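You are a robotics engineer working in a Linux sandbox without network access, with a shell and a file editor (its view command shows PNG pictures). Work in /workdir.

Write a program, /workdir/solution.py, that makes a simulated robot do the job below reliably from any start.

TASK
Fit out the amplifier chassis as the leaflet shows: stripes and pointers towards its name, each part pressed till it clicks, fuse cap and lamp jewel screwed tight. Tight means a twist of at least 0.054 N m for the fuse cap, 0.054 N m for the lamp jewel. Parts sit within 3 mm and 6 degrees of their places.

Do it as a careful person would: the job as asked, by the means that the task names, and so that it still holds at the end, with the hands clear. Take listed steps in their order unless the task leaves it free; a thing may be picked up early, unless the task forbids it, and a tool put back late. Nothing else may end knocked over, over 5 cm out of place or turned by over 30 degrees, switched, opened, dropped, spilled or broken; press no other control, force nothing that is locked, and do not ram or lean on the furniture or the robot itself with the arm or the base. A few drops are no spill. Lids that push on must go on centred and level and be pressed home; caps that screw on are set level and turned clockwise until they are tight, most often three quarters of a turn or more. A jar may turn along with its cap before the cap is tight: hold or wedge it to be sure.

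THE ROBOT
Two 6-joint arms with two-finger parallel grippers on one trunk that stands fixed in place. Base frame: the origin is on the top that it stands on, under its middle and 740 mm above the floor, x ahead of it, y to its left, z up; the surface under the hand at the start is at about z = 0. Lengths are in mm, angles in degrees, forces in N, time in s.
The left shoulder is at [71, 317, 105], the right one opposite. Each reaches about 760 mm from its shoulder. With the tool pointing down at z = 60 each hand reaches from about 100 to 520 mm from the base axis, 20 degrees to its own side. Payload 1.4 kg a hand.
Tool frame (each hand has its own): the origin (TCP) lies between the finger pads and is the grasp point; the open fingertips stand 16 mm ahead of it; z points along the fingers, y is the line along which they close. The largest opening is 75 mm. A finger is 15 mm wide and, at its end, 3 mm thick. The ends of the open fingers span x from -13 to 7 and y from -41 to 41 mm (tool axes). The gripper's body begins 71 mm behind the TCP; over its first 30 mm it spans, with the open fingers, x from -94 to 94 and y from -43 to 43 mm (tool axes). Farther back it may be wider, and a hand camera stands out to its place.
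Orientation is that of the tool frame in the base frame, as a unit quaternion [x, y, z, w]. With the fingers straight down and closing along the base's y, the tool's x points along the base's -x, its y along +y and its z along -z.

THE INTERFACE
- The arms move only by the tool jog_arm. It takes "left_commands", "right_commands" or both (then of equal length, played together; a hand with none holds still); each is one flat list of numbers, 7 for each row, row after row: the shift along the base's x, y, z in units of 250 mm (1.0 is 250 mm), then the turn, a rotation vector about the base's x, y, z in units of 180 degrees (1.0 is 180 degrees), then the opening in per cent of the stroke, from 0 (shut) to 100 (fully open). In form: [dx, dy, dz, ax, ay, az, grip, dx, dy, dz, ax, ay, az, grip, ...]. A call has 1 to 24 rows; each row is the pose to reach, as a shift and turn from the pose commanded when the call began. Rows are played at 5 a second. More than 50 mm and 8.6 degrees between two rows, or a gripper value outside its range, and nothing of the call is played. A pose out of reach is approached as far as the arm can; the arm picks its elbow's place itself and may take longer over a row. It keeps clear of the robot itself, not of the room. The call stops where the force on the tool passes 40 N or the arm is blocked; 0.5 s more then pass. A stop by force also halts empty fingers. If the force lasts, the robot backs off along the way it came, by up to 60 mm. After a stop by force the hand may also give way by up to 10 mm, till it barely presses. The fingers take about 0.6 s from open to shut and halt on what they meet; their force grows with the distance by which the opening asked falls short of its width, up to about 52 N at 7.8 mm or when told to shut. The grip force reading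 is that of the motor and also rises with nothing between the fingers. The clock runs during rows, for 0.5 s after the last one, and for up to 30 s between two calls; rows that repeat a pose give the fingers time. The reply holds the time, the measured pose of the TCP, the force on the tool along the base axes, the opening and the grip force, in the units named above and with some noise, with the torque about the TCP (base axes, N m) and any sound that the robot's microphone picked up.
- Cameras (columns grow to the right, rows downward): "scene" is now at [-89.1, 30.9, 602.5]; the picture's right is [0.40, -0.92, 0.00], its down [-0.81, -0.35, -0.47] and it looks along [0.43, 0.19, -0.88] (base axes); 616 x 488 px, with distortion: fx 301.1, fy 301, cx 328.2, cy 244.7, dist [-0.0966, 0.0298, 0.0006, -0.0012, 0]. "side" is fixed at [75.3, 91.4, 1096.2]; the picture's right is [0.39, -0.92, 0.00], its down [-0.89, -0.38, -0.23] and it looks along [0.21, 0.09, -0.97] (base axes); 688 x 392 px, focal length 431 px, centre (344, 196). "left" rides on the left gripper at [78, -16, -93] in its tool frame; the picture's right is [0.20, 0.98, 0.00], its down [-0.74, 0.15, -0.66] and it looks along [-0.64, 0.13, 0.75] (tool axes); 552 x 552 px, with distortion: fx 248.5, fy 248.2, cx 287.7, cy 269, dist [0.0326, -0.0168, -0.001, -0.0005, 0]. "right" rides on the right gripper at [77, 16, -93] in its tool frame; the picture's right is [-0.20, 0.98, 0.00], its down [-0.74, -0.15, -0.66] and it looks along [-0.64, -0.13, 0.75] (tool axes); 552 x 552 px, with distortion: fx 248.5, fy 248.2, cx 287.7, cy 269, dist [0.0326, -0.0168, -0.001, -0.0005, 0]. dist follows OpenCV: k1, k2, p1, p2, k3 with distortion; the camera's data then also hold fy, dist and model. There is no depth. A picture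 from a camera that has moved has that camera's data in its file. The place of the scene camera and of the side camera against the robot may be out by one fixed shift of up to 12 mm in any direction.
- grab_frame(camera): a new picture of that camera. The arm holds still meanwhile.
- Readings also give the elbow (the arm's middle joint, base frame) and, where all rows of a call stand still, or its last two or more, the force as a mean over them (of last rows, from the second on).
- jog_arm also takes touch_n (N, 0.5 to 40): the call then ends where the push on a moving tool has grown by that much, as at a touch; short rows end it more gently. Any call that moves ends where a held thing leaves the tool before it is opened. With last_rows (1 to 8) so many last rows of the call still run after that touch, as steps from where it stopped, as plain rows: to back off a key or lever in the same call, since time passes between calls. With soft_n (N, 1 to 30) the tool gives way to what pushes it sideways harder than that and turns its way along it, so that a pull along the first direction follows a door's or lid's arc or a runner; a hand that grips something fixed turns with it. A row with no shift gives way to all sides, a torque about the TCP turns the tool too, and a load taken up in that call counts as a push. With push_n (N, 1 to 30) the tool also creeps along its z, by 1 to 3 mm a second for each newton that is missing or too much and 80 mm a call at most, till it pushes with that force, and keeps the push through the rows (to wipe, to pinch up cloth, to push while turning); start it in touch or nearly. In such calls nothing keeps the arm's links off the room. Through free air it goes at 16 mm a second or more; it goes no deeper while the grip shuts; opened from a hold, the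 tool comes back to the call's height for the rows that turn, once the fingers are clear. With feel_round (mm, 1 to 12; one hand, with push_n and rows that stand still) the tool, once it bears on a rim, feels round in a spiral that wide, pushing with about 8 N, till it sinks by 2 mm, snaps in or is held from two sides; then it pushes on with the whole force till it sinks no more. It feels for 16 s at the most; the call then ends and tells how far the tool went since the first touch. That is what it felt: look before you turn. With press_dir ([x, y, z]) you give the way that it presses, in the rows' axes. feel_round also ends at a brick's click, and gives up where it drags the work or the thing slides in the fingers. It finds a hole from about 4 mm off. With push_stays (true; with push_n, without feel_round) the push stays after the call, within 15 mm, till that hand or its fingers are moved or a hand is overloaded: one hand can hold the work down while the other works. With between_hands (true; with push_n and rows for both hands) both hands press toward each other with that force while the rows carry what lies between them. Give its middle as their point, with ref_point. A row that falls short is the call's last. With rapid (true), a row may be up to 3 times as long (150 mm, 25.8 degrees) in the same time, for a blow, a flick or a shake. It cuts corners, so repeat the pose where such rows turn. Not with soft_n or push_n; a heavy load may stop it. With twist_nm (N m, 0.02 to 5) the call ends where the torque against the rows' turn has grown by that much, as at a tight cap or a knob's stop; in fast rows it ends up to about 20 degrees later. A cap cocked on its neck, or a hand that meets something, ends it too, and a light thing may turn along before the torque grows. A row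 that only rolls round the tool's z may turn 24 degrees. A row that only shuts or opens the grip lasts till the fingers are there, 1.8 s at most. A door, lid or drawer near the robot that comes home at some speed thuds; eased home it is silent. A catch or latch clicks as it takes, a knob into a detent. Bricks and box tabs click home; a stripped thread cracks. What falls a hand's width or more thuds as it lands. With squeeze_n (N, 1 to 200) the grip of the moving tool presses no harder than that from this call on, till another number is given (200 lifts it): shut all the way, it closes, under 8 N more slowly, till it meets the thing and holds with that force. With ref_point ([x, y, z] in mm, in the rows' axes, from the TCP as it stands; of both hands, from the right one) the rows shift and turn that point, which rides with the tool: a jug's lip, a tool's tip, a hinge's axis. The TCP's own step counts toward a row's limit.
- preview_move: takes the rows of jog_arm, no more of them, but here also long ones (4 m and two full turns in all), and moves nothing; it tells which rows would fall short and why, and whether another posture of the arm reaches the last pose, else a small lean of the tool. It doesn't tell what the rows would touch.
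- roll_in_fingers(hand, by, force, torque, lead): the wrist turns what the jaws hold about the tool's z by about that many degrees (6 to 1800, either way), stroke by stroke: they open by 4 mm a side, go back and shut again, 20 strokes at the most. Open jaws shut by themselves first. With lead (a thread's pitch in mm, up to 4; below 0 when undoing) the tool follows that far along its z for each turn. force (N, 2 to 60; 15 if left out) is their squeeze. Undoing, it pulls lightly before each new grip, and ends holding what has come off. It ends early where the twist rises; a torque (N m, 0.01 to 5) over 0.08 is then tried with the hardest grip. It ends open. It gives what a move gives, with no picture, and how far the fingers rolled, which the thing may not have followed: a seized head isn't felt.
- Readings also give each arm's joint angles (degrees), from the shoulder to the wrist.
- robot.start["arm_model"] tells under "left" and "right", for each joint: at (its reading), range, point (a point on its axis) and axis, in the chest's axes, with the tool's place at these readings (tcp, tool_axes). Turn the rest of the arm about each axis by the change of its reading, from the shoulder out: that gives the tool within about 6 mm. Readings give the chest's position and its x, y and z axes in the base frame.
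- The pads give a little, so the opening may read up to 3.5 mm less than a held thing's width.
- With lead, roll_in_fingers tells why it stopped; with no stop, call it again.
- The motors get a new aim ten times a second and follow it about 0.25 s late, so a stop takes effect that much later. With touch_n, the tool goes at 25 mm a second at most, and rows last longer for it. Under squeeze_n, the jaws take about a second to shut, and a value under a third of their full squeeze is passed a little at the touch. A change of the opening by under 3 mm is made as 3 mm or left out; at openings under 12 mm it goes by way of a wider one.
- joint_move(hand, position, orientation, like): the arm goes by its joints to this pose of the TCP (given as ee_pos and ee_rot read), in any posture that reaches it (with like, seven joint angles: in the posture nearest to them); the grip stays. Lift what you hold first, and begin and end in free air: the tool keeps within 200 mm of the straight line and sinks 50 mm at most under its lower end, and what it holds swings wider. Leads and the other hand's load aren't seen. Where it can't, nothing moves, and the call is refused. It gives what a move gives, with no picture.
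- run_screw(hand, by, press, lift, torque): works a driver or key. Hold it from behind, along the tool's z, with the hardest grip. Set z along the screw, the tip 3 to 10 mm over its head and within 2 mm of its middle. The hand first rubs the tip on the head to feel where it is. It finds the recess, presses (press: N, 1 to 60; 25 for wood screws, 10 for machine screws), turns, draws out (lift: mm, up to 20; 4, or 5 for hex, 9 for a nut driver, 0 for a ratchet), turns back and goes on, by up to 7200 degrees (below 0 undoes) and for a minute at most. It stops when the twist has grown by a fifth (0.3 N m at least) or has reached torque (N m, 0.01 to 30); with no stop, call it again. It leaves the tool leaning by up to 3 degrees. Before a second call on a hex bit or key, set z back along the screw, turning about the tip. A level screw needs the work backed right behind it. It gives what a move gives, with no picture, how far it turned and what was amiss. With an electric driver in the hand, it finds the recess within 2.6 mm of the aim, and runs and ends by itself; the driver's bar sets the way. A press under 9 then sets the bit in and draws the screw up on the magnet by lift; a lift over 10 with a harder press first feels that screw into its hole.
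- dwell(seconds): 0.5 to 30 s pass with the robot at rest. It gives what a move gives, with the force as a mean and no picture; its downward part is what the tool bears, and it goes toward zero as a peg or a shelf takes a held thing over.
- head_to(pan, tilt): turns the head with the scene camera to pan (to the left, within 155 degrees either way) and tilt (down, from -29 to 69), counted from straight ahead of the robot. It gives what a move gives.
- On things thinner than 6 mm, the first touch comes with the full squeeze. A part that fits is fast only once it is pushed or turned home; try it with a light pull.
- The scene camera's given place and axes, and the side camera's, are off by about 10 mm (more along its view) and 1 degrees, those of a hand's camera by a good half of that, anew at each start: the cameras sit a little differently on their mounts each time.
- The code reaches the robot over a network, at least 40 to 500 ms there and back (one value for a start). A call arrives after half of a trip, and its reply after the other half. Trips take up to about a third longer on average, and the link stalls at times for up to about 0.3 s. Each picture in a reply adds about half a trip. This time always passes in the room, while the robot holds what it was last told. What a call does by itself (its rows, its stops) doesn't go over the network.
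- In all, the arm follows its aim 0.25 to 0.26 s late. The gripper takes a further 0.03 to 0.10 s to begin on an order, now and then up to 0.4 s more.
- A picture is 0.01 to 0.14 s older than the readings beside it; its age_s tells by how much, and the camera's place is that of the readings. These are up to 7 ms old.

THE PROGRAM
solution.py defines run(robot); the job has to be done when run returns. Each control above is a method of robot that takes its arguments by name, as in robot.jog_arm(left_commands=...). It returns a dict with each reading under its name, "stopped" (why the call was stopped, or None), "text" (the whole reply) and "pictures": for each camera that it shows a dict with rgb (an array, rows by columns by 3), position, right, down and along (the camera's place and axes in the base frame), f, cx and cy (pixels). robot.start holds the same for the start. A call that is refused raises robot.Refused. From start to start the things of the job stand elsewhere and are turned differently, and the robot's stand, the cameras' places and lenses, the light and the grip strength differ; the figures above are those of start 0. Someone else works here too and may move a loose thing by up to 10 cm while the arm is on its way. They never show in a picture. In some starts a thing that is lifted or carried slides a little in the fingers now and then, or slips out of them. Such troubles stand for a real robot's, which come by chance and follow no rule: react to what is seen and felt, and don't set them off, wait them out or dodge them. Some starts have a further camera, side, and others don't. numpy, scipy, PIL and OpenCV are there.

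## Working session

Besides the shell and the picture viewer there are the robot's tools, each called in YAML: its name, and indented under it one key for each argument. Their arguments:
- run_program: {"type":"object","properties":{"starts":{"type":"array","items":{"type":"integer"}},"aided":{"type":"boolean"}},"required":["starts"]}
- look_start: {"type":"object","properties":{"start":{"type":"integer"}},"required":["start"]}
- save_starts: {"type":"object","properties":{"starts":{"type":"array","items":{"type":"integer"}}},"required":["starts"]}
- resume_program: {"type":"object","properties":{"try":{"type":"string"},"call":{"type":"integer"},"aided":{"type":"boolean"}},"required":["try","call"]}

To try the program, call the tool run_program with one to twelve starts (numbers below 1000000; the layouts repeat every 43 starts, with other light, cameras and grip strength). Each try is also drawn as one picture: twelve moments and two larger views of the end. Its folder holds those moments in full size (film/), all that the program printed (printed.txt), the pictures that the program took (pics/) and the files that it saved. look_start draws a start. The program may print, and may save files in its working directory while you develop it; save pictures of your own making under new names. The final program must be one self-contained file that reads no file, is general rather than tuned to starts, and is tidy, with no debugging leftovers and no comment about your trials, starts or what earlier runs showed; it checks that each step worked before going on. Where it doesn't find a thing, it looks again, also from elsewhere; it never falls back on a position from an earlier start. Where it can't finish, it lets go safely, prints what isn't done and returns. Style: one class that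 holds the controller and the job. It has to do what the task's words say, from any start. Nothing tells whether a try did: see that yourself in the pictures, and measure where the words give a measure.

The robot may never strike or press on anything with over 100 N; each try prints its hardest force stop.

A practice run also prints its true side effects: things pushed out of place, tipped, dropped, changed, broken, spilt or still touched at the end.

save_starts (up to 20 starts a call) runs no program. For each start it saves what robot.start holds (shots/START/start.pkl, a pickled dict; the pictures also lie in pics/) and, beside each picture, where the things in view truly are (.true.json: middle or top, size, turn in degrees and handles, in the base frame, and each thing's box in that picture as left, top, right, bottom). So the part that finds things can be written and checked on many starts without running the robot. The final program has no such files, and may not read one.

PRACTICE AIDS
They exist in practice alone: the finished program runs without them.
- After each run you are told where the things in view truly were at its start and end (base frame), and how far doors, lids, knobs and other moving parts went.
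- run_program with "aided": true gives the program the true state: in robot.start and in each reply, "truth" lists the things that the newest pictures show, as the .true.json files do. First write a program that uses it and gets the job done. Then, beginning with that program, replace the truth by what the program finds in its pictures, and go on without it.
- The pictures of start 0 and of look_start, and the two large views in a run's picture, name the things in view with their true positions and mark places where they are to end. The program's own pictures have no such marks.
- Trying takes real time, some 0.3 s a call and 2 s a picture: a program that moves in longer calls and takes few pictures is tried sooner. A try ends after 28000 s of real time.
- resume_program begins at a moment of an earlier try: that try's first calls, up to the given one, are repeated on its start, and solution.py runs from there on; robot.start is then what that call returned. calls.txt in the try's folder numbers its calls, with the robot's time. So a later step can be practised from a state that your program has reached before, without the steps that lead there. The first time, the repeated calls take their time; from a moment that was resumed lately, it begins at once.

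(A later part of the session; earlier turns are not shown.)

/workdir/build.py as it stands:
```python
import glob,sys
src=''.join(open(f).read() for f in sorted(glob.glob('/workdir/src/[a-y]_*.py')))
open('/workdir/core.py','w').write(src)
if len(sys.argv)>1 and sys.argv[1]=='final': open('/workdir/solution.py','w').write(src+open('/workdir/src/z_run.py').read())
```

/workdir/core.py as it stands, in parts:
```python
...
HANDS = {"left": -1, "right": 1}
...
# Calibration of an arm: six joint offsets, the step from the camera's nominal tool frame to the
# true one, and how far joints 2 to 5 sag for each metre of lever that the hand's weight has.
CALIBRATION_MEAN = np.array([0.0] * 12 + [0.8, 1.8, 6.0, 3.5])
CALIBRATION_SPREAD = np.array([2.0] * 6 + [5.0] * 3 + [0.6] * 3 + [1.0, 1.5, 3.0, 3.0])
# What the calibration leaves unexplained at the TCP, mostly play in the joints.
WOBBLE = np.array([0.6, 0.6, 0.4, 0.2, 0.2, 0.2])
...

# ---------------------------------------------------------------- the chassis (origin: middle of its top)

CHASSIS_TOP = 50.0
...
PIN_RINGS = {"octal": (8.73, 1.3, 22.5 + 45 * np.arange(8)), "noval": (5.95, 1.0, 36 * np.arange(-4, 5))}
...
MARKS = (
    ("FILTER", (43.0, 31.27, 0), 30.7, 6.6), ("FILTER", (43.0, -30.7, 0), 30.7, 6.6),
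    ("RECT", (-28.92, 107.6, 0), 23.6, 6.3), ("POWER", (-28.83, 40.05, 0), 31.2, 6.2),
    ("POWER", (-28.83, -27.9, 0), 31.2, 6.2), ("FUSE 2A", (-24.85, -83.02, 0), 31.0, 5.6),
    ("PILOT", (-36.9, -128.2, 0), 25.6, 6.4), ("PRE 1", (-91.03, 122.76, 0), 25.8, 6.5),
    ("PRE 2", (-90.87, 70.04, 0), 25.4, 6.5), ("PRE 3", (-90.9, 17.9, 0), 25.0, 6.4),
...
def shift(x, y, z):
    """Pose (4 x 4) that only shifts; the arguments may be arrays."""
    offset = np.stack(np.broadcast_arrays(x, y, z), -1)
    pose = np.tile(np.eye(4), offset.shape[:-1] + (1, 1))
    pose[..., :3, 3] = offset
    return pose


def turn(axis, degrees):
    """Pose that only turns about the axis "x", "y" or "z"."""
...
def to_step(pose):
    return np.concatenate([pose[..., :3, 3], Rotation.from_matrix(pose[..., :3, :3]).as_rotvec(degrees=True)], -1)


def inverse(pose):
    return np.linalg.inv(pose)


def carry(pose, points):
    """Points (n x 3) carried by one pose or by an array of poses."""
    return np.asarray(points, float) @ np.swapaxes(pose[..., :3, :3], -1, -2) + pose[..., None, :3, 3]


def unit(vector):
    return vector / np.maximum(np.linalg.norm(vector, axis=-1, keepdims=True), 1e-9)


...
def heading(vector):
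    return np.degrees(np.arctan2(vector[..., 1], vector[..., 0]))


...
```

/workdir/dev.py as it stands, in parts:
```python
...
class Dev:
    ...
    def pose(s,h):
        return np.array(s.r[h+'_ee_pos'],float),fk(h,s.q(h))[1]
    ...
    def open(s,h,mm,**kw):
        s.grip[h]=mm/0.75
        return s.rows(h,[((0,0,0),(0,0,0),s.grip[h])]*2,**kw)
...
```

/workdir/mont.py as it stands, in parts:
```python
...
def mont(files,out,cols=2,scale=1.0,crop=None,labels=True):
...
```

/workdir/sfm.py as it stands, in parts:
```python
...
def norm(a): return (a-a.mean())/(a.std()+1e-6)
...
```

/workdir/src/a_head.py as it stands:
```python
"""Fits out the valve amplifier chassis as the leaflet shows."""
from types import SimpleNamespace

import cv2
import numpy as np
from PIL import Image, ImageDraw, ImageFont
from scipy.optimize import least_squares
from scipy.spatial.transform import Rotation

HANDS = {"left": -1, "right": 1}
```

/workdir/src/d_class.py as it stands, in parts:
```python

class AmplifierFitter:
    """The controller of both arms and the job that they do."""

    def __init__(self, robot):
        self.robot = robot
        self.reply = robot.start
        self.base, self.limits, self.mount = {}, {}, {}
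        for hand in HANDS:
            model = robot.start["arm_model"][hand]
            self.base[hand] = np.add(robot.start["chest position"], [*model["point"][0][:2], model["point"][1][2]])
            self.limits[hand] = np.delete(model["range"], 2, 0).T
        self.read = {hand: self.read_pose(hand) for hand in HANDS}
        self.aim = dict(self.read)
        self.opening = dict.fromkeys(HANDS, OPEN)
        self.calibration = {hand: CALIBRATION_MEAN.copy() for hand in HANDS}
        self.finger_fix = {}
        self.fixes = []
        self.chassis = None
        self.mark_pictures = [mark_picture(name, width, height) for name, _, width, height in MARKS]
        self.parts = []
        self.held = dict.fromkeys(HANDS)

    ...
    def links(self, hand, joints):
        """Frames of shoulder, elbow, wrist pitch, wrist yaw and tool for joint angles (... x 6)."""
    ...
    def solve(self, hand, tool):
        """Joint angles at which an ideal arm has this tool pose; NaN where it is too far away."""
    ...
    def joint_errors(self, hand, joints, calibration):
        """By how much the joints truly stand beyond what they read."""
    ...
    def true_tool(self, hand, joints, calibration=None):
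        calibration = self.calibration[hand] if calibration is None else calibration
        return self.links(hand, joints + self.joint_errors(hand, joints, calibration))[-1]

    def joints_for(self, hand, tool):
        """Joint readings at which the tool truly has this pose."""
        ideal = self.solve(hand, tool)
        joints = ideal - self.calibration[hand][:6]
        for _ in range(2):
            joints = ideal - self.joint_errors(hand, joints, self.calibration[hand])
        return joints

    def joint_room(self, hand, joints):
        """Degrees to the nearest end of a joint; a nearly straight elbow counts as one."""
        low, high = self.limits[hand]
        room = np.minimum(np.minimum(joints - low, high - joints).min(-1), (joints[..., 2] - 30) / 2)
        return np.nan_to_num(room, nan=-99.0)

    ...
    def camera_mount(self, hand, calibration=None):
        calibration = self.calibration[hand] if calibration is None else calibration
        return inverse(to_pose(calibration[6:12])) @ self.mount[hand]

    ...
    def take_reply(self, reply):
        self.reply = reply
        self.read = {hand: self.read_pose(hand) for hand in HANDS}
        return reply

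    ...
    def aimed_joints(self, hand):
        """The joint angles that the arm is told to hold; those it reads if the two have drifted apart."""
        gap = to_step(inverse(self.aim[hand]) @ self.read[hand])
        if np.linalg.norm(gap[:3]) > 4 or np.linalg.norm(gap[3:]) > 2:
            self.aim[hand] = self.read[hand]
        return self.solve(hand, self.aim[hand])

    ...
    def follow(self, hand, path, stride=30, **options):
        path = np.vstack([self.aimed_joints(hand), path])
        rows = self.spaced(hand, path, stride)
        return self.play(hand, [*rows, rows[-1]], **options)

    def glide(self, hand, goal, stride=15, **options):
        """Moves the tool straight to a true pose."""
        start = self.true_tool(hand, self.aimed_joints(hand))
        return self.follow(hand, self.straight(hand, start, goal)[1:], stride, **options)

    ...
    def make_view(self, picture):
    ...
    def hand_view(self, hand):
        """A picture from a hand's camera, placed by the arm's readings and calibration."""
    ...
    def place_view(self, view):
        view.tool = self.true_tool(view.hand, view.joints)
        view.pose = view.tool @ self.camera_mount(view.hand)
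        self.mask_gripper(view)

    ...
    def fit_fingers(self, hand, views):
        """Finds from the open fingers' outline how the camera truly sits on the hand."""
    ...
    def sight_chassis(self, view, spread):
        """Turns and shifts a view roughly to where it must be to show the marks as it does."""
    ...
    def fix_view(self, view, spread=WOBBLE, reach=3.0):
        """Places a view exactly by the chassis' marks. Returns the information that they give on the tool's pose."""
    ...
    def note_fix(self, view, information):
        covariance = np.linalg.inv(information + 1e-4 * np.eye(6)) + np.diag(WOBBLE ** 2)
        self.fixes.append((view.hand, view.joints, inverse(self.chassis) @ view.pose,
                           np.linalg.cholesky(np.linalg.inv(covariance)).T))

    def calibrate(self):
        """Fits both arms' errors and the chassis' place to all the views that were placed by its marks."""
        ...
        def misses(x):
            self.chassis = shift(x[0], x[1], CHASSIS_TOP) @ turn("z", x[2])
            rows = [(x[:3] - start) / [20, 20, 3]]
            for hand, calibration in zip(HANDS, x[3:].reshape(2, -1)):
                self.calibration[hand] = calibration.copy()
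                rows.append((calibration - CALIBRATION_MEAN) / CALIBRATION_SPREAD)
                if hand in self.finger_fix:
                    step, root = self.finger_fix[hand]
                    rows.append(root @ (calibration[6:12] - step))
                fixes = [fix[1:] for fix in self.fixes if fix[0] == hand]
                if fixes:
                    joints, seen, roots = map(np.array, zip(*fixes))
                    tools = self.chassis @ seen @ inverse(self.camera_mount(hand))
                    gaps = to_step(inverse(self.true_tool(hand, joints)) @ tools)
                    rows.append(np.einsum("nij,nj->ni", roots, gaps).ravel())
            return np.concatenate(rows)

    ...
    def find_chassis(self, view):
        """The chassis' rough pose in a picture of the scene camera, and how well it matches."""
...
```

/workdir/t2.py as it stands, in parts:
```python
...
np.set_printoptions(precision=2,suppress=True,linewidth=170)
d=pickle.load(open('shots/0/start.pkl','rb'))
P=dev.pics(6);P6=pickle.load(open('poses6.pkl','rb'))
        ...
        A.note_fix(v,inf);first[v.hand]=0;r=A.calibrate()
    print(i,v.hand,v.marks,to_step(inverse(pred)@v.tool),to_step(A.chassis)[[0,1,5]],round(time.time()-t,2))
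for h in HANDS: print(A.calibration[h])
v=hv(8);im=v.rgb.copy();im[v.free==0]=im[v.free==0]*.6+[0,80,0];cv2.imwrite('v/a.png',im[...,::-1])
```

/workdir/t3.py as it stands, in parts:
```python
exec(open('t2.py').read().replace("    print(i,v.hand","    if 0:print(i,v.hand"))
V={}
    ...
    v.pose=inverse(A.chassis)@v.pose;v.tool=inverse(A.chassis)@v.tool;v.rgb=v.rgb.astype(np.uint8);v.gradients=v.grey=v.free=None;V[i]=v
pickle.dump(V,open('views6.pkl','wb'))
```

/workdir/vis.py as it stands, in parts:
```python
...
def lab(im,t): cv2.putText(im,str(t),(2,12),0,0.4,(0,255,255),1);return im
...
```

```bash
cd /workdir; cat > t4.py <<'E'
from vis import *
V=pickle.load(open('views6.pkl','rb'))
d=pickle.load(open('shots/0/start.pkl','rb'))
exec(open('t2.py').read().replace("    print(i,v.hand","    if 0:print(i,v.hand"))
F=[f for f in A.fixes if f[0]=='left']
J,S,RT=map(np.array,zip(*[f[1:] for f in F]))
print(J.min(0),J.max(0))
step,root=A.finger_fix['left']
def mk(free):
    def res(x):
        c=x[:16];e=dict(zip(free,x[16:]));g=lambda k:e.get(k,0)
        ch=shift(340+g('x'),200+g('y'),50+g('z'))@turn('z',g('yaw'))@turn('x',g('rx'))@turn('y',g('ry'))
        JJ=J*(1+np.array([g('s%d'%k) for k in range(1,7)])/100)
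        T=ch@S@inverse(A.camera_mount('left',c))
        gaps=to_step(inverse(A.true_tool('left',JJ,c))@T);res.g=gaps
        return np.r_[np.einsum('nij,nj->ni',RT,gaps).ravel(),(c-CALIBRATION_MEAN)/CALIBRATION_SPREAD,root@(c[6:12]-step),x[16:]/30]
    r=least_squares(res,np.r_[A.calibration['left'],np.zeros(len(free))]);res(r.x)
    print(free,r.x[16:],'cost',round(2*r.cost,1),'\n   ',r.x[:6],r.x[12:16],res.g.std(0))
for free in ([],['x','y'],['s1'],['s1','x','y'],['x','y','z'],['x','y','z','rx','ry'],['s1','s2','s3','s4','s5','s6'],['x','y','s1','s2','s3','s4','s5','s6']): mk(free)
E
python3 t4.py 2>/dev/null
```

```text
left 0.740663336552418 [ 0.51 -1.91 -0.28  0.11  0.28 -0.16] 0.22344732284545898
right 0.67951840670828 [ 1.39  6.08  4.47  0.05  0.11 -0.57] 0.1751725673675537
[ 1.16 -0.7   0.91  2.16  1.65  0.3   0.79 -1.95 -0.8  -0.02  0.48 -0.27  0.71 -0.02  5.56  1.13]
[ 1.05  0.7   0.24  2.53  2.71 -2.05  1.37  6.1   4.46  0.03  0.07 -0.55 -0.36  1.01  5.05  3.72]
[   0.16  -15.12   84.66   49.55   70.54 -117.46] [ 36.78  19.7  123.95  83.89 107.    50.68]
[] [] cost 833.8 
    [-0.07  3.81 -3.58  2.23  1.85 -0.64] [-5.81  5.91 -1.82 -2.56] [1.2  2.58 0.78 0.22 0.28 0.16]
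['x', 'y'] [-15.17  -2.03] cost 111.7 
    [ 1.18 -0.71  0.92  2.17  1.65  0.23] [0.71 0.   5.54 1.04] [0.6  0.55 0.22 0.18 0.13 0.15]
['s1'] [-3.6] cost 522.9 
    [ 0.68  3.85 -3.69  2.33  1.83 -0.79] [-5.84  6.08 -1.52  0.1 ] [0.86 1.43 0.78 0.2  0.27 0.36]
['s1', 'x', 'y'] [ -0.5  -14.35  -2.3 ] cost 108.7 
    [ 1.28 -0.42  0.62  2.18  1.65  0.21] [0.29 0.42 5.18 1.09] [0.59 0.54 0.22 0.18 0.13 0.14]
['x', 'y', 'z'] [-15.16  -2.05   2.43] cost 106.1 
    [ 1.18 -0.72  0.43  2.7   1.65  0.22] [ 0.74 -0.13  4.85  0.91] [0.57 0.52 0.21 0.18 0.13 0.15]
['x', 'y', 'z', 'rx', 'ry'] [-16.07  -1.72  -1.15   0.28   0.72] cost 95.4 
    [1.16 0.   0.51 2.72 1.6  0.16] [ 0.81 -0.31  5.08  2.03] [0.55 0.51 0.23 0.12 0.13 0.15]
['s1', 's2', 's3', 's4', 's5', 's6'] [-3.64 -4.24  0.    0.79  1.28  0.21] cost 412.8 
    [ 0.68  2.32 -2.33  1.74  0.67 -0.78] [0.68 0.66 3.24 3.68] [0.83 1.42 0.52 0.24 0.31 0.35]
['x', 'y', 's1', 's2', 's3', 's4', 's5', 's6'] [-14.33  -2.41  -0.44   0.09   0.16   0.94   1.01  -0.09] cost 99.6 
    [ 1.27 -0.43  0.42  1.45  0.72  0.2 ] [0.31 0.67 6.86 3.74] [0.55 0.48 0.22 0.18 0.15 0.14]
```

```bash
cd /workdir; cat > t5.py <<'E'
from vis import *
exec(open('t2.py').read().replace("    print(i,v.hand","    if 0:print(i,v.hand"))
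for h,J,S,_ in A.fixes[::2]:
    T=shift(340,200,50)@S@inverse(A.camera_mount(h));R=A.links(h,J)[-1]
    print(h,J,T[:3,3]-R[:3,3],to_step(T@inverse(R))[3:])
E
python3 t5.py 2>/dev/null | tail -15; python3 - <<'E'
import pickle
d=pickle.load(open('/workdir/shots/0/start.pkl','rb'));print(d['arm_model']['left']);print(d.keys())
E
```

```text
left [ 12.35  -0.87 100.04  81.11  90.12   2.48] [2.16 5.04 0.72] [ 1.97  2.04 -0.88]
left [ 3.79  7.48 90.18 69.06 96.13 23.2 ] [ 1.81  1.34 -1.98] [ 1.52  2.56 -0.87]
right [59.17 28.94 68.71 62.   87.95 37.03] [  9.89 -11.22 -10.9 ] [-5.21 -0.95  2.01]
left [  0.16  -8.62 106.72  81.5   89.8    0.26] [ 1.88  3.76 -0.11] [ 1.36  2.44 -0.87]
left [30.71  9.68 87.85 67.86 92.46  9.4 ] [ 1.87  6.87 -2.06] [ 3.02  1.56 -0.78]
left [ 0.69  5.83 93.95 80.29 90.56 50.68] [ 1.29  2.23 -1.08] [ 1.61  2.53 -1.21]
left [ 34.38  10.93  89.35  79.85  89.88 -75.49] [3.32 8.12 0.52] [ 2.92  1.15 -0.83]
left [19.9   2.12 84.66 78.54 92.87 10.03] [ 2.15  6.68 -1.99] [ 2.56  1.88 -0.52]
left [ 19.39   6.09 103.5   70.25  89.77  18.75] [2.41 5.82 0.18] [ 2.48  1.81 -1.16]
left [ 22.03  -1.28 115.22  65.9   90.03  21.92] [ 2.86  7.72 -0.09] [ 2.47  1.88 -0.68]
left [29.79 19.7  88.62 71.9  90.01 20.02] [3.19 6.79 0.18] [ 2.73  1.24 -1.11]
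left [16.61 16.1  93.39 61.05 90.99  6.61] [ 0.85  3.66 -1.05] [ 2.41  2.26 -0.84]
left [ 24.63 -15.12 123.95  49.55 100.76  23.11] [ 2.96  8.23 -4.18] [ 2.58  2.13 -0.18]
left [ 28.57  14.38  96.47  78.8  107.    29.94] [5.64 7.4  2.92] [ 2.52  1.36 -1.1 ]
right [53.86 28.24 62.5  75.57 95.92 22.66] [ 8.35 -9.95 -5.95] [-5.05 -0.01  2.38]
{'at': [-57.36, 1.75, 0.0, 104.39, 73.17, 90.33, -57.34], 'range': [[-148.0, 173.0], [-88.0, 118.0], [0.0, 0.0], [2.0, 175.0], [-88.0, 88.0], [2.0, 178.0], [-118.0, 118.0]], 'point': [[60.0, 300.0, -40.9], [70.8, 316.8, 0.0], [70.8, 316.8, 0.0], [75.2, 323.6, 263.9], [211.1, 535.8, 253.4], [232.9, 569.9, 179.9], [211.6, 537.1, 144.1]], 'axis': [[0.0, 0.0, -1.0], [-0.842, 0.5394, 0.0], [0.0, 0.0, 0.0], [-0.842, 0.5394, 0.0], [-0.842, 0.5394, 0.0], [0.5394, 0.842, 0.0121], [-0.0017, -0.0133, 0.9999]], 'slides': [False, False, False, False, False, False, False], 'tcp': [167.9, 538.8, 13.1], 'tool_axes': [[-1.0, -0.0003, -0.0017], [-0.0003, 0.9999, 0.0133], [0.0017, 0.0133, -0.9999]]}
dict_keys(['stopped', 'text', 'time_s', 'left_ee_pos', 'left_ee_rot', 'left_contact_force', 'left_moment', 'left_opening', 'left_gripper_force', 'left_joint angles', 'left_elbow', 'right_ee_pos', 'right_ee_rot', 'right_contact_force', 'right_moment', 'right_opening', 'right_gripper_force', 'right_joint angles', 'right_elbow', 'chest position', 'chest axes', 'head pan, tilt', 'pictures', 'arm_model'])
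```

```bash
cd /workdir; python3 - <<'E'
s=open('src/b_const.py').read()
s=s.replace('''# true one, and how far joints 2 to 5 sag for each metre of lever that the hand's weight has.
CALIBRATION_MEAN = np.array([0.0] * 12 + [0.8, 1.8, 6.0, 3.5])
CALIBRATION_SPREAD = np.array([2.0] * 6 + [5.0] * 3 + [0.6] * 3 + [1.0, 1.5, 3.0, 3.0])''',
'''# true one, how far joints 2 to 5 sag for each metre of lever that the hand's weight has, the base's shift.
CALIBRATION_MEAN = np.array([0.0] * 12 + [0.8, 1.2, 5.5, 3.0] + [0.0] * 3)
CALIBRATION_SPREAD = np.array([2.0] * 6 + [5.0] * 3 + [0.6] * 3 + [0.7, 1.0, 2.0, 2.0] + [12.0] * 3)''')
s=s.replace('''
# ---------------------------------------------------------------- the chassis''','''# Cuts through a finger: tool z, its far edge's x, its thickness at the near and at the far edge.
FINGER_CUTS = np.array([(16, -5, 3, 3), (-2, -17, 6, 4), (-14, -28, 8, 5), (-41, -52, 20, 8), (-54, -52, 25, 20),
                        (-66, -52, 27, 25)])
# The gripper's body, the fingers' rail, the camera and the wrist: from and to along tool x, y and z.
HAND_BOXES = ((-94, 10, -43, 43, -125, -70), (-70, 10, -62, 62, -85, -68), (10, 96, -43, 43, -120, -71),
              (-84, -4, -40, 40, -200, -125))
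PARKED = np.array([-70.0, -15.0, 95.0, 70.0, 90.0, 0.0])

# ---------------------------------------------------------------- the map of heights

MAP_CORNER = np.array([-300.0, -1000.0])
MAP_CELL = 2.0
MAP_SHAPE = (650, 1000)
MARGINS = np.array([0, 2, 4, 6, 10, 14, 20, 28])

# ---------------------------------------------------------------- the chassis''')
s+='''
# The chassis' box and transformers, the trays and the bin beside them: from and to along x and y, top.
FURNITURE = ((-109, 109, -148, 148, 0), (42, 102, 72, 142, 56), (42, 102, -142, -72, 56), (-170, 160, -760, -462, 25))
TRAY_HALF = (127, 133)
TRAY_FLOOR = 5.0
TRAY_RIM = 10.0
'''
open('src/b_const.py','w').write(s)
s=open('src/d_class.py').read()
s=s.replace('''        return self.links(hand, joints + self.joint_errors(hand, joints, calibration))[-1]
''','''        return shift(*calibration[16:]) @ self.links(hand, joints + self.joint_errors(hand, joints, calibration))[-1]
''')
s=s.replace("        ideal = self.solve(hand, tool)\n","        ideal = self.solve(hand, shift(*-self.calibration[hand][16:]) @ tool)\n")
s=s.replace("rows = [(x[:3] - start) / [20, 20, 3]]","rows = [(x[:3] - start) / [30, 30, 4]]")
open('src/d_class.py','w').write(s)
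E
cat >> src/c_math.py <<'E'

# ---------------------------------------------------------------- shapes


def spread_along(line, pitch):
    """Points at most a pitch apart along a polyline."""
    line = np.asarray(line, float)
    pieces = [np.linspace(a, b, int(np.linalg.norm(b - a) / pitch) + 1, endpoint=False) for a, b in zip(line, line[1:])]
    return np.vstack(pieces + [line[-1:]])


def turned_points(profile, pitch):
    """Points on the body that a profile (radius, height) sweeps round the z axis."""
    rings = []
    for radius, height in spread_along(profile, pitch):
        angles = np.linspace(0, 2 * np.pi, int(2 * np.pi * radius / pitch) + 1, endpoint=False)
        rings.append(np.stack([radius * np.cos(angles), radius * np.sin(angles), np.full_like(angles, height)], 1))
    return np.vstack(rings)


def box_points(x0, x1, y0, y1, z0, z1, pitch):
    """Points on the faces of a box."""
    axes = [np.linspace(a, b, int(np.ceil((b - a) / pitch)) + 1) for a, b in ((x0, x1), (y0, y1), (z0, z1))]
    points = np.stack(np.meshgrid(*axes), -1).reshape(-1, 3)
    return points[(np.isclose(points, (x0, y0, z0)) | np.isclose(points, (x1, y1, z1))).any(1)]


def gripper_points(opening):
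    """Points on those faces of the hand that can meet something, in the tool frame."""
    points = []
    for z, far, near_depth, far_depth in spread_along(FINGER_CUTS, 12):
        for share in np.linspace(0, 1, int((8 - far) / 14) + 2):
            x, depth = 8 + share * (far - 8), near_depth + share * (far_depth - near_depth)
            points += [(x, side * (opening / 2 + d), z) for side in (-1, 1) for d in (0, depth)]
    for x0, x1, y0, y1, z0, z1 in HAND_BOXES:
        if z1 > -100:
            points += list(box_points(x0, x1, y0, y1, z1, z1, 16))
        points += list(spread_along([(x0, y0, z0), (x1, y0, z0), (x1, y1, z0), (x0, y1, z0), (x0, y0, z0)], 30))
    return np.array(points)


def map_cells(points):
    cells = np.rint((np.nan_to_num(points[..., :2]) - MAP_CORNER) / MAP_CELL).astype(np.int32)
    return cells[..., 0].clip(0, MAP_SHAPE[0] - 1) * MAP_SHAPE[1] + cells[..., 1].clip(0, MAP_SHAPE[1] - 1)


def height_layers(clouds):
    """For each margin, the height above which a point is that far clear of the table and of all the clouds."""
    heights = np.zeros(MAP_SHAPE, np.float32)
    for cloud in clouds:
        np.maximum.at(heights.reshape(-1), map_cells(cloud), cloud[:, 2].astype(np.float32))
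    layers = [heights]
    for growth in np.diff(MARGINS):
        size = 2 * round(growth / MAP_CELL) + 1
        layers.append(cv2.dilate(layers[-1], cv2.getStructuringElement(cv2.MORPH_ELLIPSE, (size, size))) + float(growth))
    return np.array(layers).reshape(len(MARGINS), -1)


def clearance(layers, poses, points):
    """For each pose, the largest margin that all the points keep when it carries them; below 0 if they sink in."""
    shape, poses = poses.shape[:-2], poses.reshape(-1, 4, 4).astype(np.float32)
    result = np.empty(len(poses))
    for first in range(0, len(poses), 1000):
        chunk = poses[first:first + 1000]
        placed = np.asarray(points, np.float32) @ np.swapaxes(chunk[:, :3, :3], 1, 2) + chunk[:, None, :3, 3]
        cells, heights = map_cells(placed), placed[..., 2]
        found = np.minimum((heights - layers[0][cells]).min(1), 0)
        clear = np.flatnonzero(found >= 0)
        for margin, layer in zip(MARGINS[1:], layers[1:]):
            clear = clear[(heights[clear] >= layer[cells[clear]]).all(1)]
            found[clear] = margin
        result[first:first + 1000] = found
    return np.nan_to_num(result, nan=-99.0).reshape(shape)
E
cat > src/e_plan.py <<'E'

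    # ------------------------------------------------------------ keeping clear

    def furniture(self):
        """Clouds of points on all that stands on the table apart from the parts."""
        clouds = [carry(self.chassis, box_points(*box, top, top, 1.3)) for *box, top in FURNITURE]
        leaflet = box_points(185, 345, -330, 220, 0, 0, 1.3)
        leaflet[:, 2] = np.minimum((leaflet[:, 0] - 175) * 2.2, 280) - CHASSIS_TOP
        clouds.append(carry(self.chassis, leaflet))
        for place, radius, height in FIXTURES:
            clouds.append(carry(self.chassis @ shift(*place, 0), turned_points([(radius, height), (0, height)], 1.3)))
        for tray in self.trays.values():
            x, y = TRAY_HALF
            floor = box_points(-x, x, -y, y, TRAY_FLOOR, TRAY_FLOOR, 1.3)
            floor[(np.abs(floor[:, :2]) > (x - 7, y - 7)).any(1), 2] = TRAY_RIM
            clouds.append(carry(tray, floor))
        clouds.append(turned_points([(55, 700), (0, 700)], 1.3))
        return clouds

    def obstacles(self, hand, without=()):
        """Height layers of everything that this hand must keep clear of."""
        clouds = self.furniture()
        for other, base in self.base.items():
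            radius, height = (62, 150) if other == hand else (100, 450)
            clouds.append(turned_points([(radius, height), (0, height)], 1.3) + [*base[:2], 0])
            clouds.append(box_points(-45, 45, -110, 110, 8, 8, 1.3) + [*base[:2], 0])
        for holder in self.holders:
            clouds.append(carry(holder.pose, turned_points([(holder.radius, 0), (0, 0)], 1.3)))
        for part in self.parts:
            if part.pose is not None and part not in (*without, *self.held.values()):
                clouds.append(carry(part.pose, part.kind.cloud))
        clouds += [carry(self.chassis, box_points(*box, top, top, 1.3)) for *box, top in self.unseen]
        return height_layers(clouds)

    def hand_points(self, hand):
        """Points on the hand and on what it holds, in the tool frame."""
        part = self.held[hand]
        if part is None:
            return gripper_points(self.opening[hand])
        return np.vstack([gripper_points(2 * part.kind.radius), carry(part.in_hand, part.kind.hull)])

    def route(self, hand, goal, layers):
        """Joint angles along a way to a goal that keeps well clear, or None."""
        start, points = self.aimed_joints(hand), self.hand_points(hand)
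        ends = clearance(layers, self.true_tool(hand, np.array([start, goal])), points)
        low, high = self.limits[hand]
        best = (np.inf, None, -99)
        for count, wildness in ((1, 0.0), (60, 0.5), (120, 1.0), (240, 1.6)):
            lift = np.array([0, -14, -4, -4, 0, 0]) * self.rng.uniform(0, 2, (count, 2, 1))
            noise = self.rng.normal(size=(count, 2, 6)) * [4, 4, 9, 9, 4, 8]
            shares = np.sort(self.rng.uniform(-0.3, 1.3, (count, 2, 1)).clip(0, 1), 1)
            vias = np.clip(start + shares * (goal - start) + wildness * (lift + noise), low + 3, high - 3)
            vias[..., 2] = np.maximum(vias[..., 2], 36)
            paths = np.concatenate([np.tile(start, (count, 1, 1)), vias, np.tile(goal, (count, 1, 1))], 1)
            steps = np.diff(paths, axis=1)
            share = (np.arange(12)[:, None] + 0.5) / 12
            room = clearance(layers, self.true_tool(hand, paths[:, :3, None] + steps[:, :, None] * share), points)
            lengths = np.linalg.norm(steps * [6, 6, 5, 4, 3, 1.5], axis=-1)
            risk = np.where(room < 0, 200 - 10 * room, (1 - room / MARGINS[-1]) ** 2 * 30)
            costs = ((lengths + 5) * (1 + risk.mean(-1))).sum(1)
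            k = costs.argmin()
            if costs[k] < best[0]:
                best = (costs[k], paths[k, 1:], room[k].min())
            if best[2] >= (MARGINS[-1] if count == 1 else min(20, *ends)):
                break
        return best[1] if best[2] >= min(4, *ends) else None

    def travel(self, hand, goal, layers=None):
        """Takes the arm through free air to these joint angles, the other arm out of its way."""
        other = self.other(hand)
        if not np.array_equal(goal, PARKED) and np.abs(self.joints(other) - PARKED).max() > 5:
            self.travel(other, PARKED)
        path = self.route(hand, goal, self.obstacles(hand) if layers is None else layers)
        if path is None:
            raise Setback(f"no free way for the {hand} arm")
        stopped = self.follow(hand, path, 35)
        if stopped:
            raise Setback(f"the {hand} arm was stopped on its way: {stopped}")

    def other(self, hand):
        return next(other for other in HANDS if other != hand)

    def rise(self, hand, height):
        """Lifts the hand straight up, as far as the arm reaches."""
        start = self.true_tool(hand, self.aimed_joints(hand))
        goals = shift(0, 0, np.linspace(0, height, 13)) @ start
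        within = np.cumprod(self.joint_room(hand, self.joints_for(hand, goals[1:])) > 0.5).sum()
        if within:
            self.glide(hand, goals[within])

    def look_at(self, hand, point, distance, elevation=60, earlier=(), without=()):
        """Takes a view of a point from about this distance and elevation, from elsewhere than the earlier views."""
        count = 5000
        uniform = lambda low, high: self.rng.uniform(low, high, count)
        swing = heading(np.asarray(point) - self.base[hand])
        tools = (turn("z", swing + uniform(-25, 25)) @ turn("y", 180 - uniform(-10, 50)) @ turn("x", uniform(-25, 25))
                 @ turn("z", uniform(-110, 110)))
        ranges = distance * uniform(0.85, 1.0) ** self.rng.choice([1, -1, -4], count)
        aside = uniform(-1, 1)
        sights = (turn("y", -uniform(8, 30)) @ turn("x", 15 * aside))[:, :3, 2] * ranges[:, None]
        mount = self.camera_mount(hand)[:3, 3]
        tools[:, :3, 3] = point - np.einsum("nij,nj->ni", tools[:, :3, :3], mount + sights)
        joints = self.joints_for(hand, tools)
        usable = self.joint_room(hand, joints) > 3
        tools, joints, ranges, aside = tools[usable], joints[usable], ranges[usable], aside[usable]
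        layers = self.obstacles(hand)
        room = clearance(layers, tools, self.hand_points(hand))
        rays = unit(carry(tools, [mount])[:, 0] - point)
        line = point + rays[:, None] * np.linspace(25, distance * 0.8, 20)[:, None]
        blocking = self.obstacles(hand, without)[2] if without else layers[2]
        cost = (((np.degrees(np.arcsin(rays[:, 2])) - elevation) / 12) ** 2 + (np.log(ranges / distance) / 0.2) ** 2
                + 0.5 * aside ** 2 + (MARGINS[-1] - room) / 5 + (line[..., 2] < blocking[map_cells(line)]).sum(1)
                + np.linalg.norm((joints - self.joints(hand)) * [1, 1, 1, 1, 1, 0.5], axis=1) / 60)
        for view in earlier:
            apart = np.degrees(np.arccos((rays @ unit(view.pose[:3, 3] - point)).clip(-1, 1)))
            cost += 12 * np.exp(-(apart / 28) ** 2)
        cost[room < 14] = np.inf
        if not np.isfinite(cost).any():
            raise Setback(f"the {hand} camera finds no place to look from")
        self.travel(hand, joints[cost.argmin()], layers)
        return self.steady_view(hand)

    def steady_view(self, hand):
        """A view from the resting hand, placed by the chassis' marks where it shows them."""
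        self.take_reply(self.robot.dwell(seconds=0.5))
        view = self.hand_view(hand)
        if hand not in self.finger_fix and self.held[hand] is None:
            self.fit_fingers(hand, [view])
            self.calibrate()
            self.place_view(view)
        known = sum(fix[0] == hand for fix in self.fixes)
        spread = np.repeat([(14, 3), (4, 0.9), (2.5, 0.6), (1.5, 0.4)][min(known, 3)], 3)
        if known < 3:
            self.sight_chassis(view, spread)
        self.fix_view(view, spread, 4.0)
        information = self.fix_view(view, spread if known < 3 else WOBBLE, 2.0)
        if view.marks >= 5 and self.held[hand] is None:
            self.note_fix(view, information)
            seen = inverse(self.chassis) @ view.tool
            self.calibrate()
            view.tool = self.chassis @ seen
            view.pose = view.tool @ self.camera_mount(hand)
        elif view.marks < 3:
            self.place_view(view)
        return view
E
python3 - <<'E'
s=open('/workdir/src/d_class.py').read()
s=s.replace('''
class AmplifierFitter:''','''
class AmplifierFitter:''')
s=s.replace('''        self.parts = []
''','''        self.parts, self.holders, self.trays, self.unseen = [], [], {}, []
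        self.rng = np.random.default_rng(0)
''')
open('/workdir/src/d_class.py','w').write(s)
s=open('/workdir/src/a_head.py').read()
s+='''Setback = RuntimeError
'''
open('/workdir/src/a_head.py','w').write(s)
s=open('/workdir/src/b_const.py').read()
s+='''# What stands up from the chassis' top: place, radius, height.
FIXTURES = (*((place[:2], 17.5 if name == "octal" else 11, place[2]) for name, place, _, _ in MARKS if name in PIN_RINGS),
            ((-4, -83), 7, 20.5), ((-16, -128), 7, 13.5), *(((-70, y), 3, 15) for y in (-32, -78, -124)))
'''
open('/workdir/src/b_const.py','w').write(s)
E
cat > devfit.py <<'E'
"""development subclass: logs views and replies"""
import sys; sys.path.insert(0,'/workdir')
from core import *
import core,pickle,time,traceback
np.set_printoptions(precision=2,suppress=True,linewidth=170)
class Dev(AmplifierFitter):
    def __init__(s,robot):
        super().__init__(robot);s.log=[];s.truth={};s.tag='';s.t0=time.process_time();s.note_truth(robot.start)
    def note_truth(s,r):
        if r.get('truth'): s.last_truth=r['truth']
    def grab(s,camera):
        r=s.robot.grab_frame(camera=camera);s.note_truth(r);v=s.make_view(r['pictures'][camera]);v.truth=r.get('truth');v.camera=camera;v.tag=s.tag
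        v.n=len(s.log);s.log.append(v);return v
    def save(s):
        out=[]
        for v in s.log:
            w=SimpleNamespace(**vars(v));w.rgb=v.rgb.astype(np.uint8);w.gradients=w.grey=None;w.free=v.free.astype(np.uint8);out.append(w)
        pickle.dump(dict(views=out,chassis=s.chassis,cal=s.calibration,fixes=s.fixes,finger=s.finger_fix,mount=s.mount),open('views.pkl','wb'))
    def begin(s):
        s.chassis=s.find_chassis(s.make_view(s.robot.start['pictures']['scene']))[1]
        s.unseen=[(-160,170,150,560,62),(-130,130,-445,-175,25)]
        for h in HANDS: s.hand_view(h);s.rise(h,45)
    def calib(s,h,pts):
        vs=[]
        for p in pts:
            v=s.look_at(h,carry(s.chassis,[p])[0],190,62,vs);vs.append(v);v.chassis=s.chassis.copy()
            print(h,v.n,'marks',v.marks,to_step(s.chassis)[[0,1,5]],s.joints(h),round(time.process_time()-s.t0,1))
E
cat > solution.py <<'E'
import sys; sys.path.insert(0,'/workdir')
from devfit import *
def run(robot):
    A=Dev(robot)
    try:
        A.begin()
        A.calib('right',[(-30,-70,0),(-30,-40,0),(-10,-90,0)])
        for p,d,e in [((-77,-230,-35),130,35),((-77,-310,-35),130,35),((-77,-390,-35),130,35),((0,-310,-35),130,35),((77,-310,-10),150,35)]:
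            v=A.look_at('right',carry(A.chassis,[p])[0],d,e);print(v.n,v.marks)
        A.calib('left',[(-30,50,0),(-30,0,0),(0,80,0)])
        vs=[]
        for p in [(0,310,-30),(40,390,-30),(40,440,-30),(0,350,-30),(60,450,-30),(60,330,-30),(0,450,-30)]:
            v=A.look_at('left',carry(A.chassis,[p])[0],190,60,vs[-2:]);vs.append(v);print(v.n,v.marks)
        print(A.calibration)
    except Exception: traceback.print_exc(file=sys.stdout)
    A.save()
E
python3 build.py; cat > fake.py <<'E'
"""kinematic stand-in for the robot, for dry runs"""
import pickle,sys,numpy as np,dev
from scipy.spatial.transform import Rotation as Rot
class Fake:
    class Refused(Exception): pass
    def __init__(s,n):
        s.start=pickle.load(open(f'/workdir/shots/{n}/start.pkl','rb'));s.r=dict(s.start);s.rows=0
        s.P={h:dev.fk(h,np.delete(s.r[h+'_joint angles'],2)) for h in dev.SG}
    def jog_arm(s,**k):
        for h in dev.SG:
            if h+'_commands' in k:
                c=np.reshape(k[h+'_commands'],(-1,7));s.rows+=len(c);p,R=s.P[h];d=np.diff(np.vstack([np.zeros(7),c]),axis=0)
                assert len(c)<=24 and np.linalg.norm(d[:,:3],axis=1).max()<.2
                RR=Rot.from_rotvec(np.vstack([np.zeros(3),c[:,3:6]])*np.pi);assert np.degrees((RR[1:]*RR[:-1].inv()).magnitude()).max()<8.6
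                for row in c:
                    q=dev.ik(h,p+row[:3]*250,Rot.from_rotvec(row[3:6]*np.pi).as_matrix()@R);assert (q>dev.LO).all() and (q<dev.HI).all(),q
                s.P[h]=dev.fk(h,q);s.r[h+'_joint angles']=np.insert(q,2,0);s.r[h+'_ee_pos']=s.P[h][0];s.r[h+'_opening']=c[-1,6]*.75
        return dict(s.r)
    def dwell(s,seconds): return dict(s.r)
    def grab_frame(s,camera):
        p=dict(s.start['pictures'][camera])
        if camera in dev.SG:
            t,R=s.P[camera];a,B=dev.HE[camera];p['position']=t+R@a;p['right'],p['down'],p['along']=(R@B).T
        return {'pictures':{camera:p}}
if __name__=='__main__':
    import solution,os;os.chdir('/tmp');f=Fake(int(sys.argv[1]));solution.run(f);print(f.rows)
E
time python3 fake.py 42
```

```text
right 2 marks 0 [366.  99.   2.] [40.08 34.63 59.15 79.27 76.43 27.03] 2.6
right 3 marks 0 [366.  99.   2.] [ 55.24  36.19  50.26  84.9  110.74 109.99] 4.3
right 4 marks 0 [366.  99.   2.] [  46.16   24.44   72.61   73.42   75.15 -106.2 ] 6.2
5 0
6 0
7 0
8 0
9 0
left 10 marks 0 [366.  99.   2.] [22.42  8.47 92.22 72.41 94.2  36.34] 12.1
left 11 marks 0 [366.  99.   2.] [ 35.56  14.11  87.16  74.77  94.7  109.22] 13.9
left 12 marks 0 [366.  99.   2.] [  20.99    8.52   90.44   74.43   69.9  -101.5 ] 16.0
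13 0
14 0
15 0
16 0
17 0
18 0
19 0
{'left': array([ 0.  ,  0.  ,  0.  ,  0.  ,  0.  ,  0.  ,  1.6 , -0.23,  9.47, -0.1 ,  0.12,  0.21,  0.8 ,  1.2 ,  5.5 ,  3.  ,  0.  ,  0.  ,  0.  ]), 'right': array([ 0.  ,  0.  ,  0.  ,  0.  ,  0.  ,  0.  , -1.32,  3.66,  1.87, -0.2 , -0.23, -0.03,  0.8 ,  1.2 ,  5.5 ,  3.  ,  0.  ,  0.  ,  0.  ])}
361
real	0m14.222s
user	0m21.050s
sys	0m0.590s
```

run_program:
  starts: [42,15]
  aided: true

```text
start 42: the program ran to its end; ended at 151 s after 64 calls; force stops 0; side effects: none; picture: runs/008_start42/film.png
truly, at the start (base frame, mm): filter capacitor middle [439.0, 561.0, 24.0], turned 50.0 degrees; filter capacitor middle [340.0, 330.0, 44.0], turned -80.0 degrees; rectifier valve middle [385.0, 577.0, 21.0], turned 18.0 degrees; power valve middle [425.0, 442.0, 21.0], turned -98.0 degrees; power valve middle [417.0, 330.0, 51.0], turned -95.0 degrees; preamp valve middle [263.0, 490.0, 38.0], turned -81.0 degrees; preamp valve middle [263.0, 410.0, 38.0], turned -102.0 degrees; preamp valve middle [263.0, 330.0, 38.0], turned -82.0 degrees; valve shield middle [417.0, -130.0, 37.0], turned -83.0 degrees; valve shield middle [417.0, -210.0, 37.0], turned -91.0 degrees; valve shield middle [417.0, -290.0, 37.0], turned -95.0 degrees; control knob middle [340.0, -130.0, 15.0], turned -95.0 degrees; control knob middle [340.0, -210.0, 15.0], turned -96.0 degrees; control knob middle [340.0, -290.0, 15.0], turned -91.0 degrees; fuse cap middle [263.0, -210.0, 18.0], turned -90.0 degrees; lamp jewel middle [263.0, -290.0, 15.0], turned -90.0 degrees
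truly, at the end (base frame, mm): filter capacitor middle [439.0, 561.0, 24.0], turned 50.0 degrees; filter capacitor middle [340.0, 330.0, 44.0], turned -80.0 degrees; rectifier valve middle [385.0, 577.0, 21.0], turned 18.0 degrees; power valve middle [425.0, 442.0, 21.0], turned -98.0 degrees; power valve middle [417.0, 330.0, 51.0], turned -95.0 degrees; preamp valve middle [263.0, 490.0, 38.0], turned -81.0 degrees; preamp valve middle [263.0, 410.0, 38.0], turned -102.0 degrees; preamp valve middle [263.0, 330.0, 38.0], turned -82.0 degrees; valve shield middle [417.0, -130.0, 37.0], turned -83.0 degrees; valve shield middle [417.0, -210.0, 37.0], turned -91.0 degrees; valve shield middle [417.0, -290.0, 37.0], turned -95.0 degrees; control knob middle [340.0, -130.0, 15.0], turned -95.0 degrees; control knob middle [340.0, -210.0, 15.0], turned -96.0 degrees; control knob middle [340.0, -290.0, 15.0], turned -91.0 degrees; fuse cap middle [263.0, -210.0, 18.0], turned -90.0 degrees; lamp jewel middle [263.0, -290.0, 15.0], turned -90.0 degrees
right 2 marks 17 [361.26  95.42  -1.22] [39.92 34.44 59.04 79.49 76.53 27.02] 2.2
right 3 marks 12 [348.63  93.23  -0.76] [ 57.09  31.56  58.05  83.21 108.62 109.03] 3.2
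right 4 marks 13 [345.74  93.37  -0.46] [ 47.41  31.28  56.68  79.68  72.3  -87.44] 4.2
5 0
6 0
7 0
8 0
9 0
left 10 marks 15 [336.75  96.23   0.62] [21.59  2.77 98.06 71.46 88.71 36.82] 8.1
left 11 marks 12 [334.2   96.84   0.94] [ 28.38  16.75  87.73  79.83  84.08 108.89] 9.0
left 12 marks 15 [333.52  97.64   1.05] [ 22.59   4.2   94.27  72.91  71.5  -94.78] 10.0
13 0
14 0
15 0
16 0
17 0
18 0
19 0
{'left': array([ 0.81, -0.48,  0.32,  0.86, -0.37, -0.59, -0.03, -0.26,  9.24, -0.06,  0.11,  0.44,  0.86,  1.08,  5.45,  2.33,  1.66,  2.46, -0.34]), 'right': array([ 1.27, -0.76, -0.67,  0.21,  1.7 ,  0.66, -1.58,  3.64,  1.71, -0.29, -0.05, -0.3 ,  0.7 ,  1.17,  5.39,  2.32, -1.55, -2.59, -6.34])}

start 15: the program ran to its end; ended at 134 s after 66 calls; force stops 0; side effects: none; picture: runs/008_start15/film.png
truly, at the start (base frame, mm): filter capacitor middle [340.0, 390.0, 44.0], turned -87.0 degrees; filter capacitor middle [340.0, 230.0, 44.0], turned -80.0 degrees; rectifier valve middle [339.0, 569.0, 19.0], turned 130.0 degrees; power valve middle [417.0, 310.0, 51.0], turned -97.0 degrees; power valve middle [417.0, 230.0, 51.0], turned -95.0 degrees; preamp valve middle [263.0, 390.0, 38.0], turned -81.0 degrees; preamp valve middle [263.0, 310.0, 38.0], turned -102.0 degrees; preamp valve middle [263.0, 230.0, 38.0], turned -82.0 degrees; valve shield middle [417.0, -230.0, 37.0], turned -83.0 degrees; valve shield middle [417.0, -310.0, 37.0], turned -91.0 degrees; valve shield middle [417.0, -390.0, 37.0], turned -95.0 degrees; control knob middle [340.0, -230.0, 15.0], turned -95.0 degrees; control knob middle [340.0, -310.0, 15.0], turned -96.0 degrees; control knob middle [340.0, -390.0, 15.0], turned -91.0 degrees; fuse cap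 middle [263.0, -310.0, 18.0], turned -90.0 degrees; lamp jewel middle [263.0, -390.0, 15.0], turned -90.0 degrees
truly, at the end (base frame, mm): filter capacitor middle [340.0, 390.0, 44.0], turned -87.0 degrees; filter capacitor middle [340.0, 230.0, 44.0], turned -80.0 degrees; rectifier valve middle [339.0, 569.0, 19.0], turned 130.0 degrees; power valve middle [417.0, 310.0, 51.0], turned -97.0 degrees; power valve middle [417.0, 230.0, 51.0], turned -95.0 degrees; preamp valve middle [263.0, 390.0, 38.0], turned -81.0 degrees; preamp valve middle [263.0, 310.0, 38.0], turned -102.0 degrees; preamp valve middle [263.0, 230.0, 38.0], turned -82.0 degrees; valve shield middle [417.0, -230.0, 37.0], turned -83.0 degrees; valve shield middle [417.0, -310.0, 37.0], turned -91.0 degrees; valve shield middle [417.0, -390.0, 37.0], turned -95.0 degrees; control knob middle [340.0, -230.0, 15.0], turned -95.0 degrees; control knob middle [340.0, -310.0, 15.0], turned -96.0 degrees; control knob middle [340.0, -390.0, 15.0], turned -91.0 degrees; fuse cap middle [263.0, -310.0, 18.0], turned -90.0 degrees; lamp jewel middle [263.0, -390.0, 15.0], turned -90.0 degrees
right 2 marks 6 [353.46  -5.85  -5.55] [34.23 20.65 78.87 81.35 88.24 29.82] 1.9
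right 3 marks 15 [337.42  -6.1   -2.99] [  51.68   24.46   69.5    82.68   82.63 -108.61] 3.0
right 4 marks 16 [329.55  -7.72  -1.92] [ 33.43  13.65  78.72  79.51  67.41 -73.19] 4.0
5 0
6 0
7 0
8 0
9 0
left 10 marks 15 [331.19  -5.95  -1.94] [38.63 12.64 86.88 74.37 90.29 51.93] 7.0
left 11 marks 11 [331.33  -7.84  -1.73] [ 47.87  24.09  77.09  75.14  94.33 106.4 ] 7.9
left 12 marks 12 [332.34  -8.2   -1.82] [  44.29   20.29   81.19   79.64   85.32 -102.37] 8.9
13 0
14 0
15 0
16 0
17 0
18 0
19 0
{'left': array([ 0.91,  0.89, -0.36, -0.55,  0.04,  1.1 ,  0.82, -2.12,  2.46,  0.11,  0.11, -0.1 ,  0.84,  1.02,  5.18,  2.66, -4.5 ,  0.65,  5.03]), 'right': array([-0.34, -0.42,  0.09,  3.66,  1.87, -2.38,  2.91, 10.5 , -4.32,  0.17,  0.31, -0.5 ,  1.11,  1.27,  5.25,  2.01,  4.33, -0.59, -4.82])}
```

```bash
cd /workdir; cat >> vis.py <<'E'
def load(run,start=None):
    import glob
    d=sorted(glob.glob(f'/workdir/runs/{run:03d}_start{"*" if start is None else start}'))[0]
    D=SimpleNamespace(**pickle.load(open(d+'/views.pkl','rb')))
    A=AmplifierFitter(SimpleNamespace(start=pickle.load(open('/workdir/shots/0/start.pkl','rb'))))
    A.chassis,A.calibration,A.fixes,A.finger_fix,A.mount=D.chassis,D.cal,D.fixes,D.finger,D.mount
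    for v in D.views:
        v.rgb=v.rgb.astype(np.float32);v.grey=v.rgb.mean(2);v.free=v.free.astype(np.float32)
        sm=cv2.GaussianBlur(v.rgb,(0,0),0.7);v.gradients=[cv2.Sobel(sm,-1,1-k,k,scale=1/8) for k in (0,1)]
    return A,D.views
def replace(A,V):
    for v in V:
        if hasattr(v,'hand'):
            A.place_view(v);A.fix_view(v,WOBBLE*2,3.0);A.fix_view(v,WOBBLE,2.0)
            if v.marks<3: A.place_view(v)
def upright(v): return np.ascontiguousarray(v.rgb[::-1,::-1,::-1]).astype(np.uint8)
E
python3 - <<'E'
from vis import *
A,V=load(8,42)
mont.mont([lab(upright(V[i]),i) for i in (13,14,15,16,17,19)],'v/a.png',3)
E
```

```text
(no output)
```

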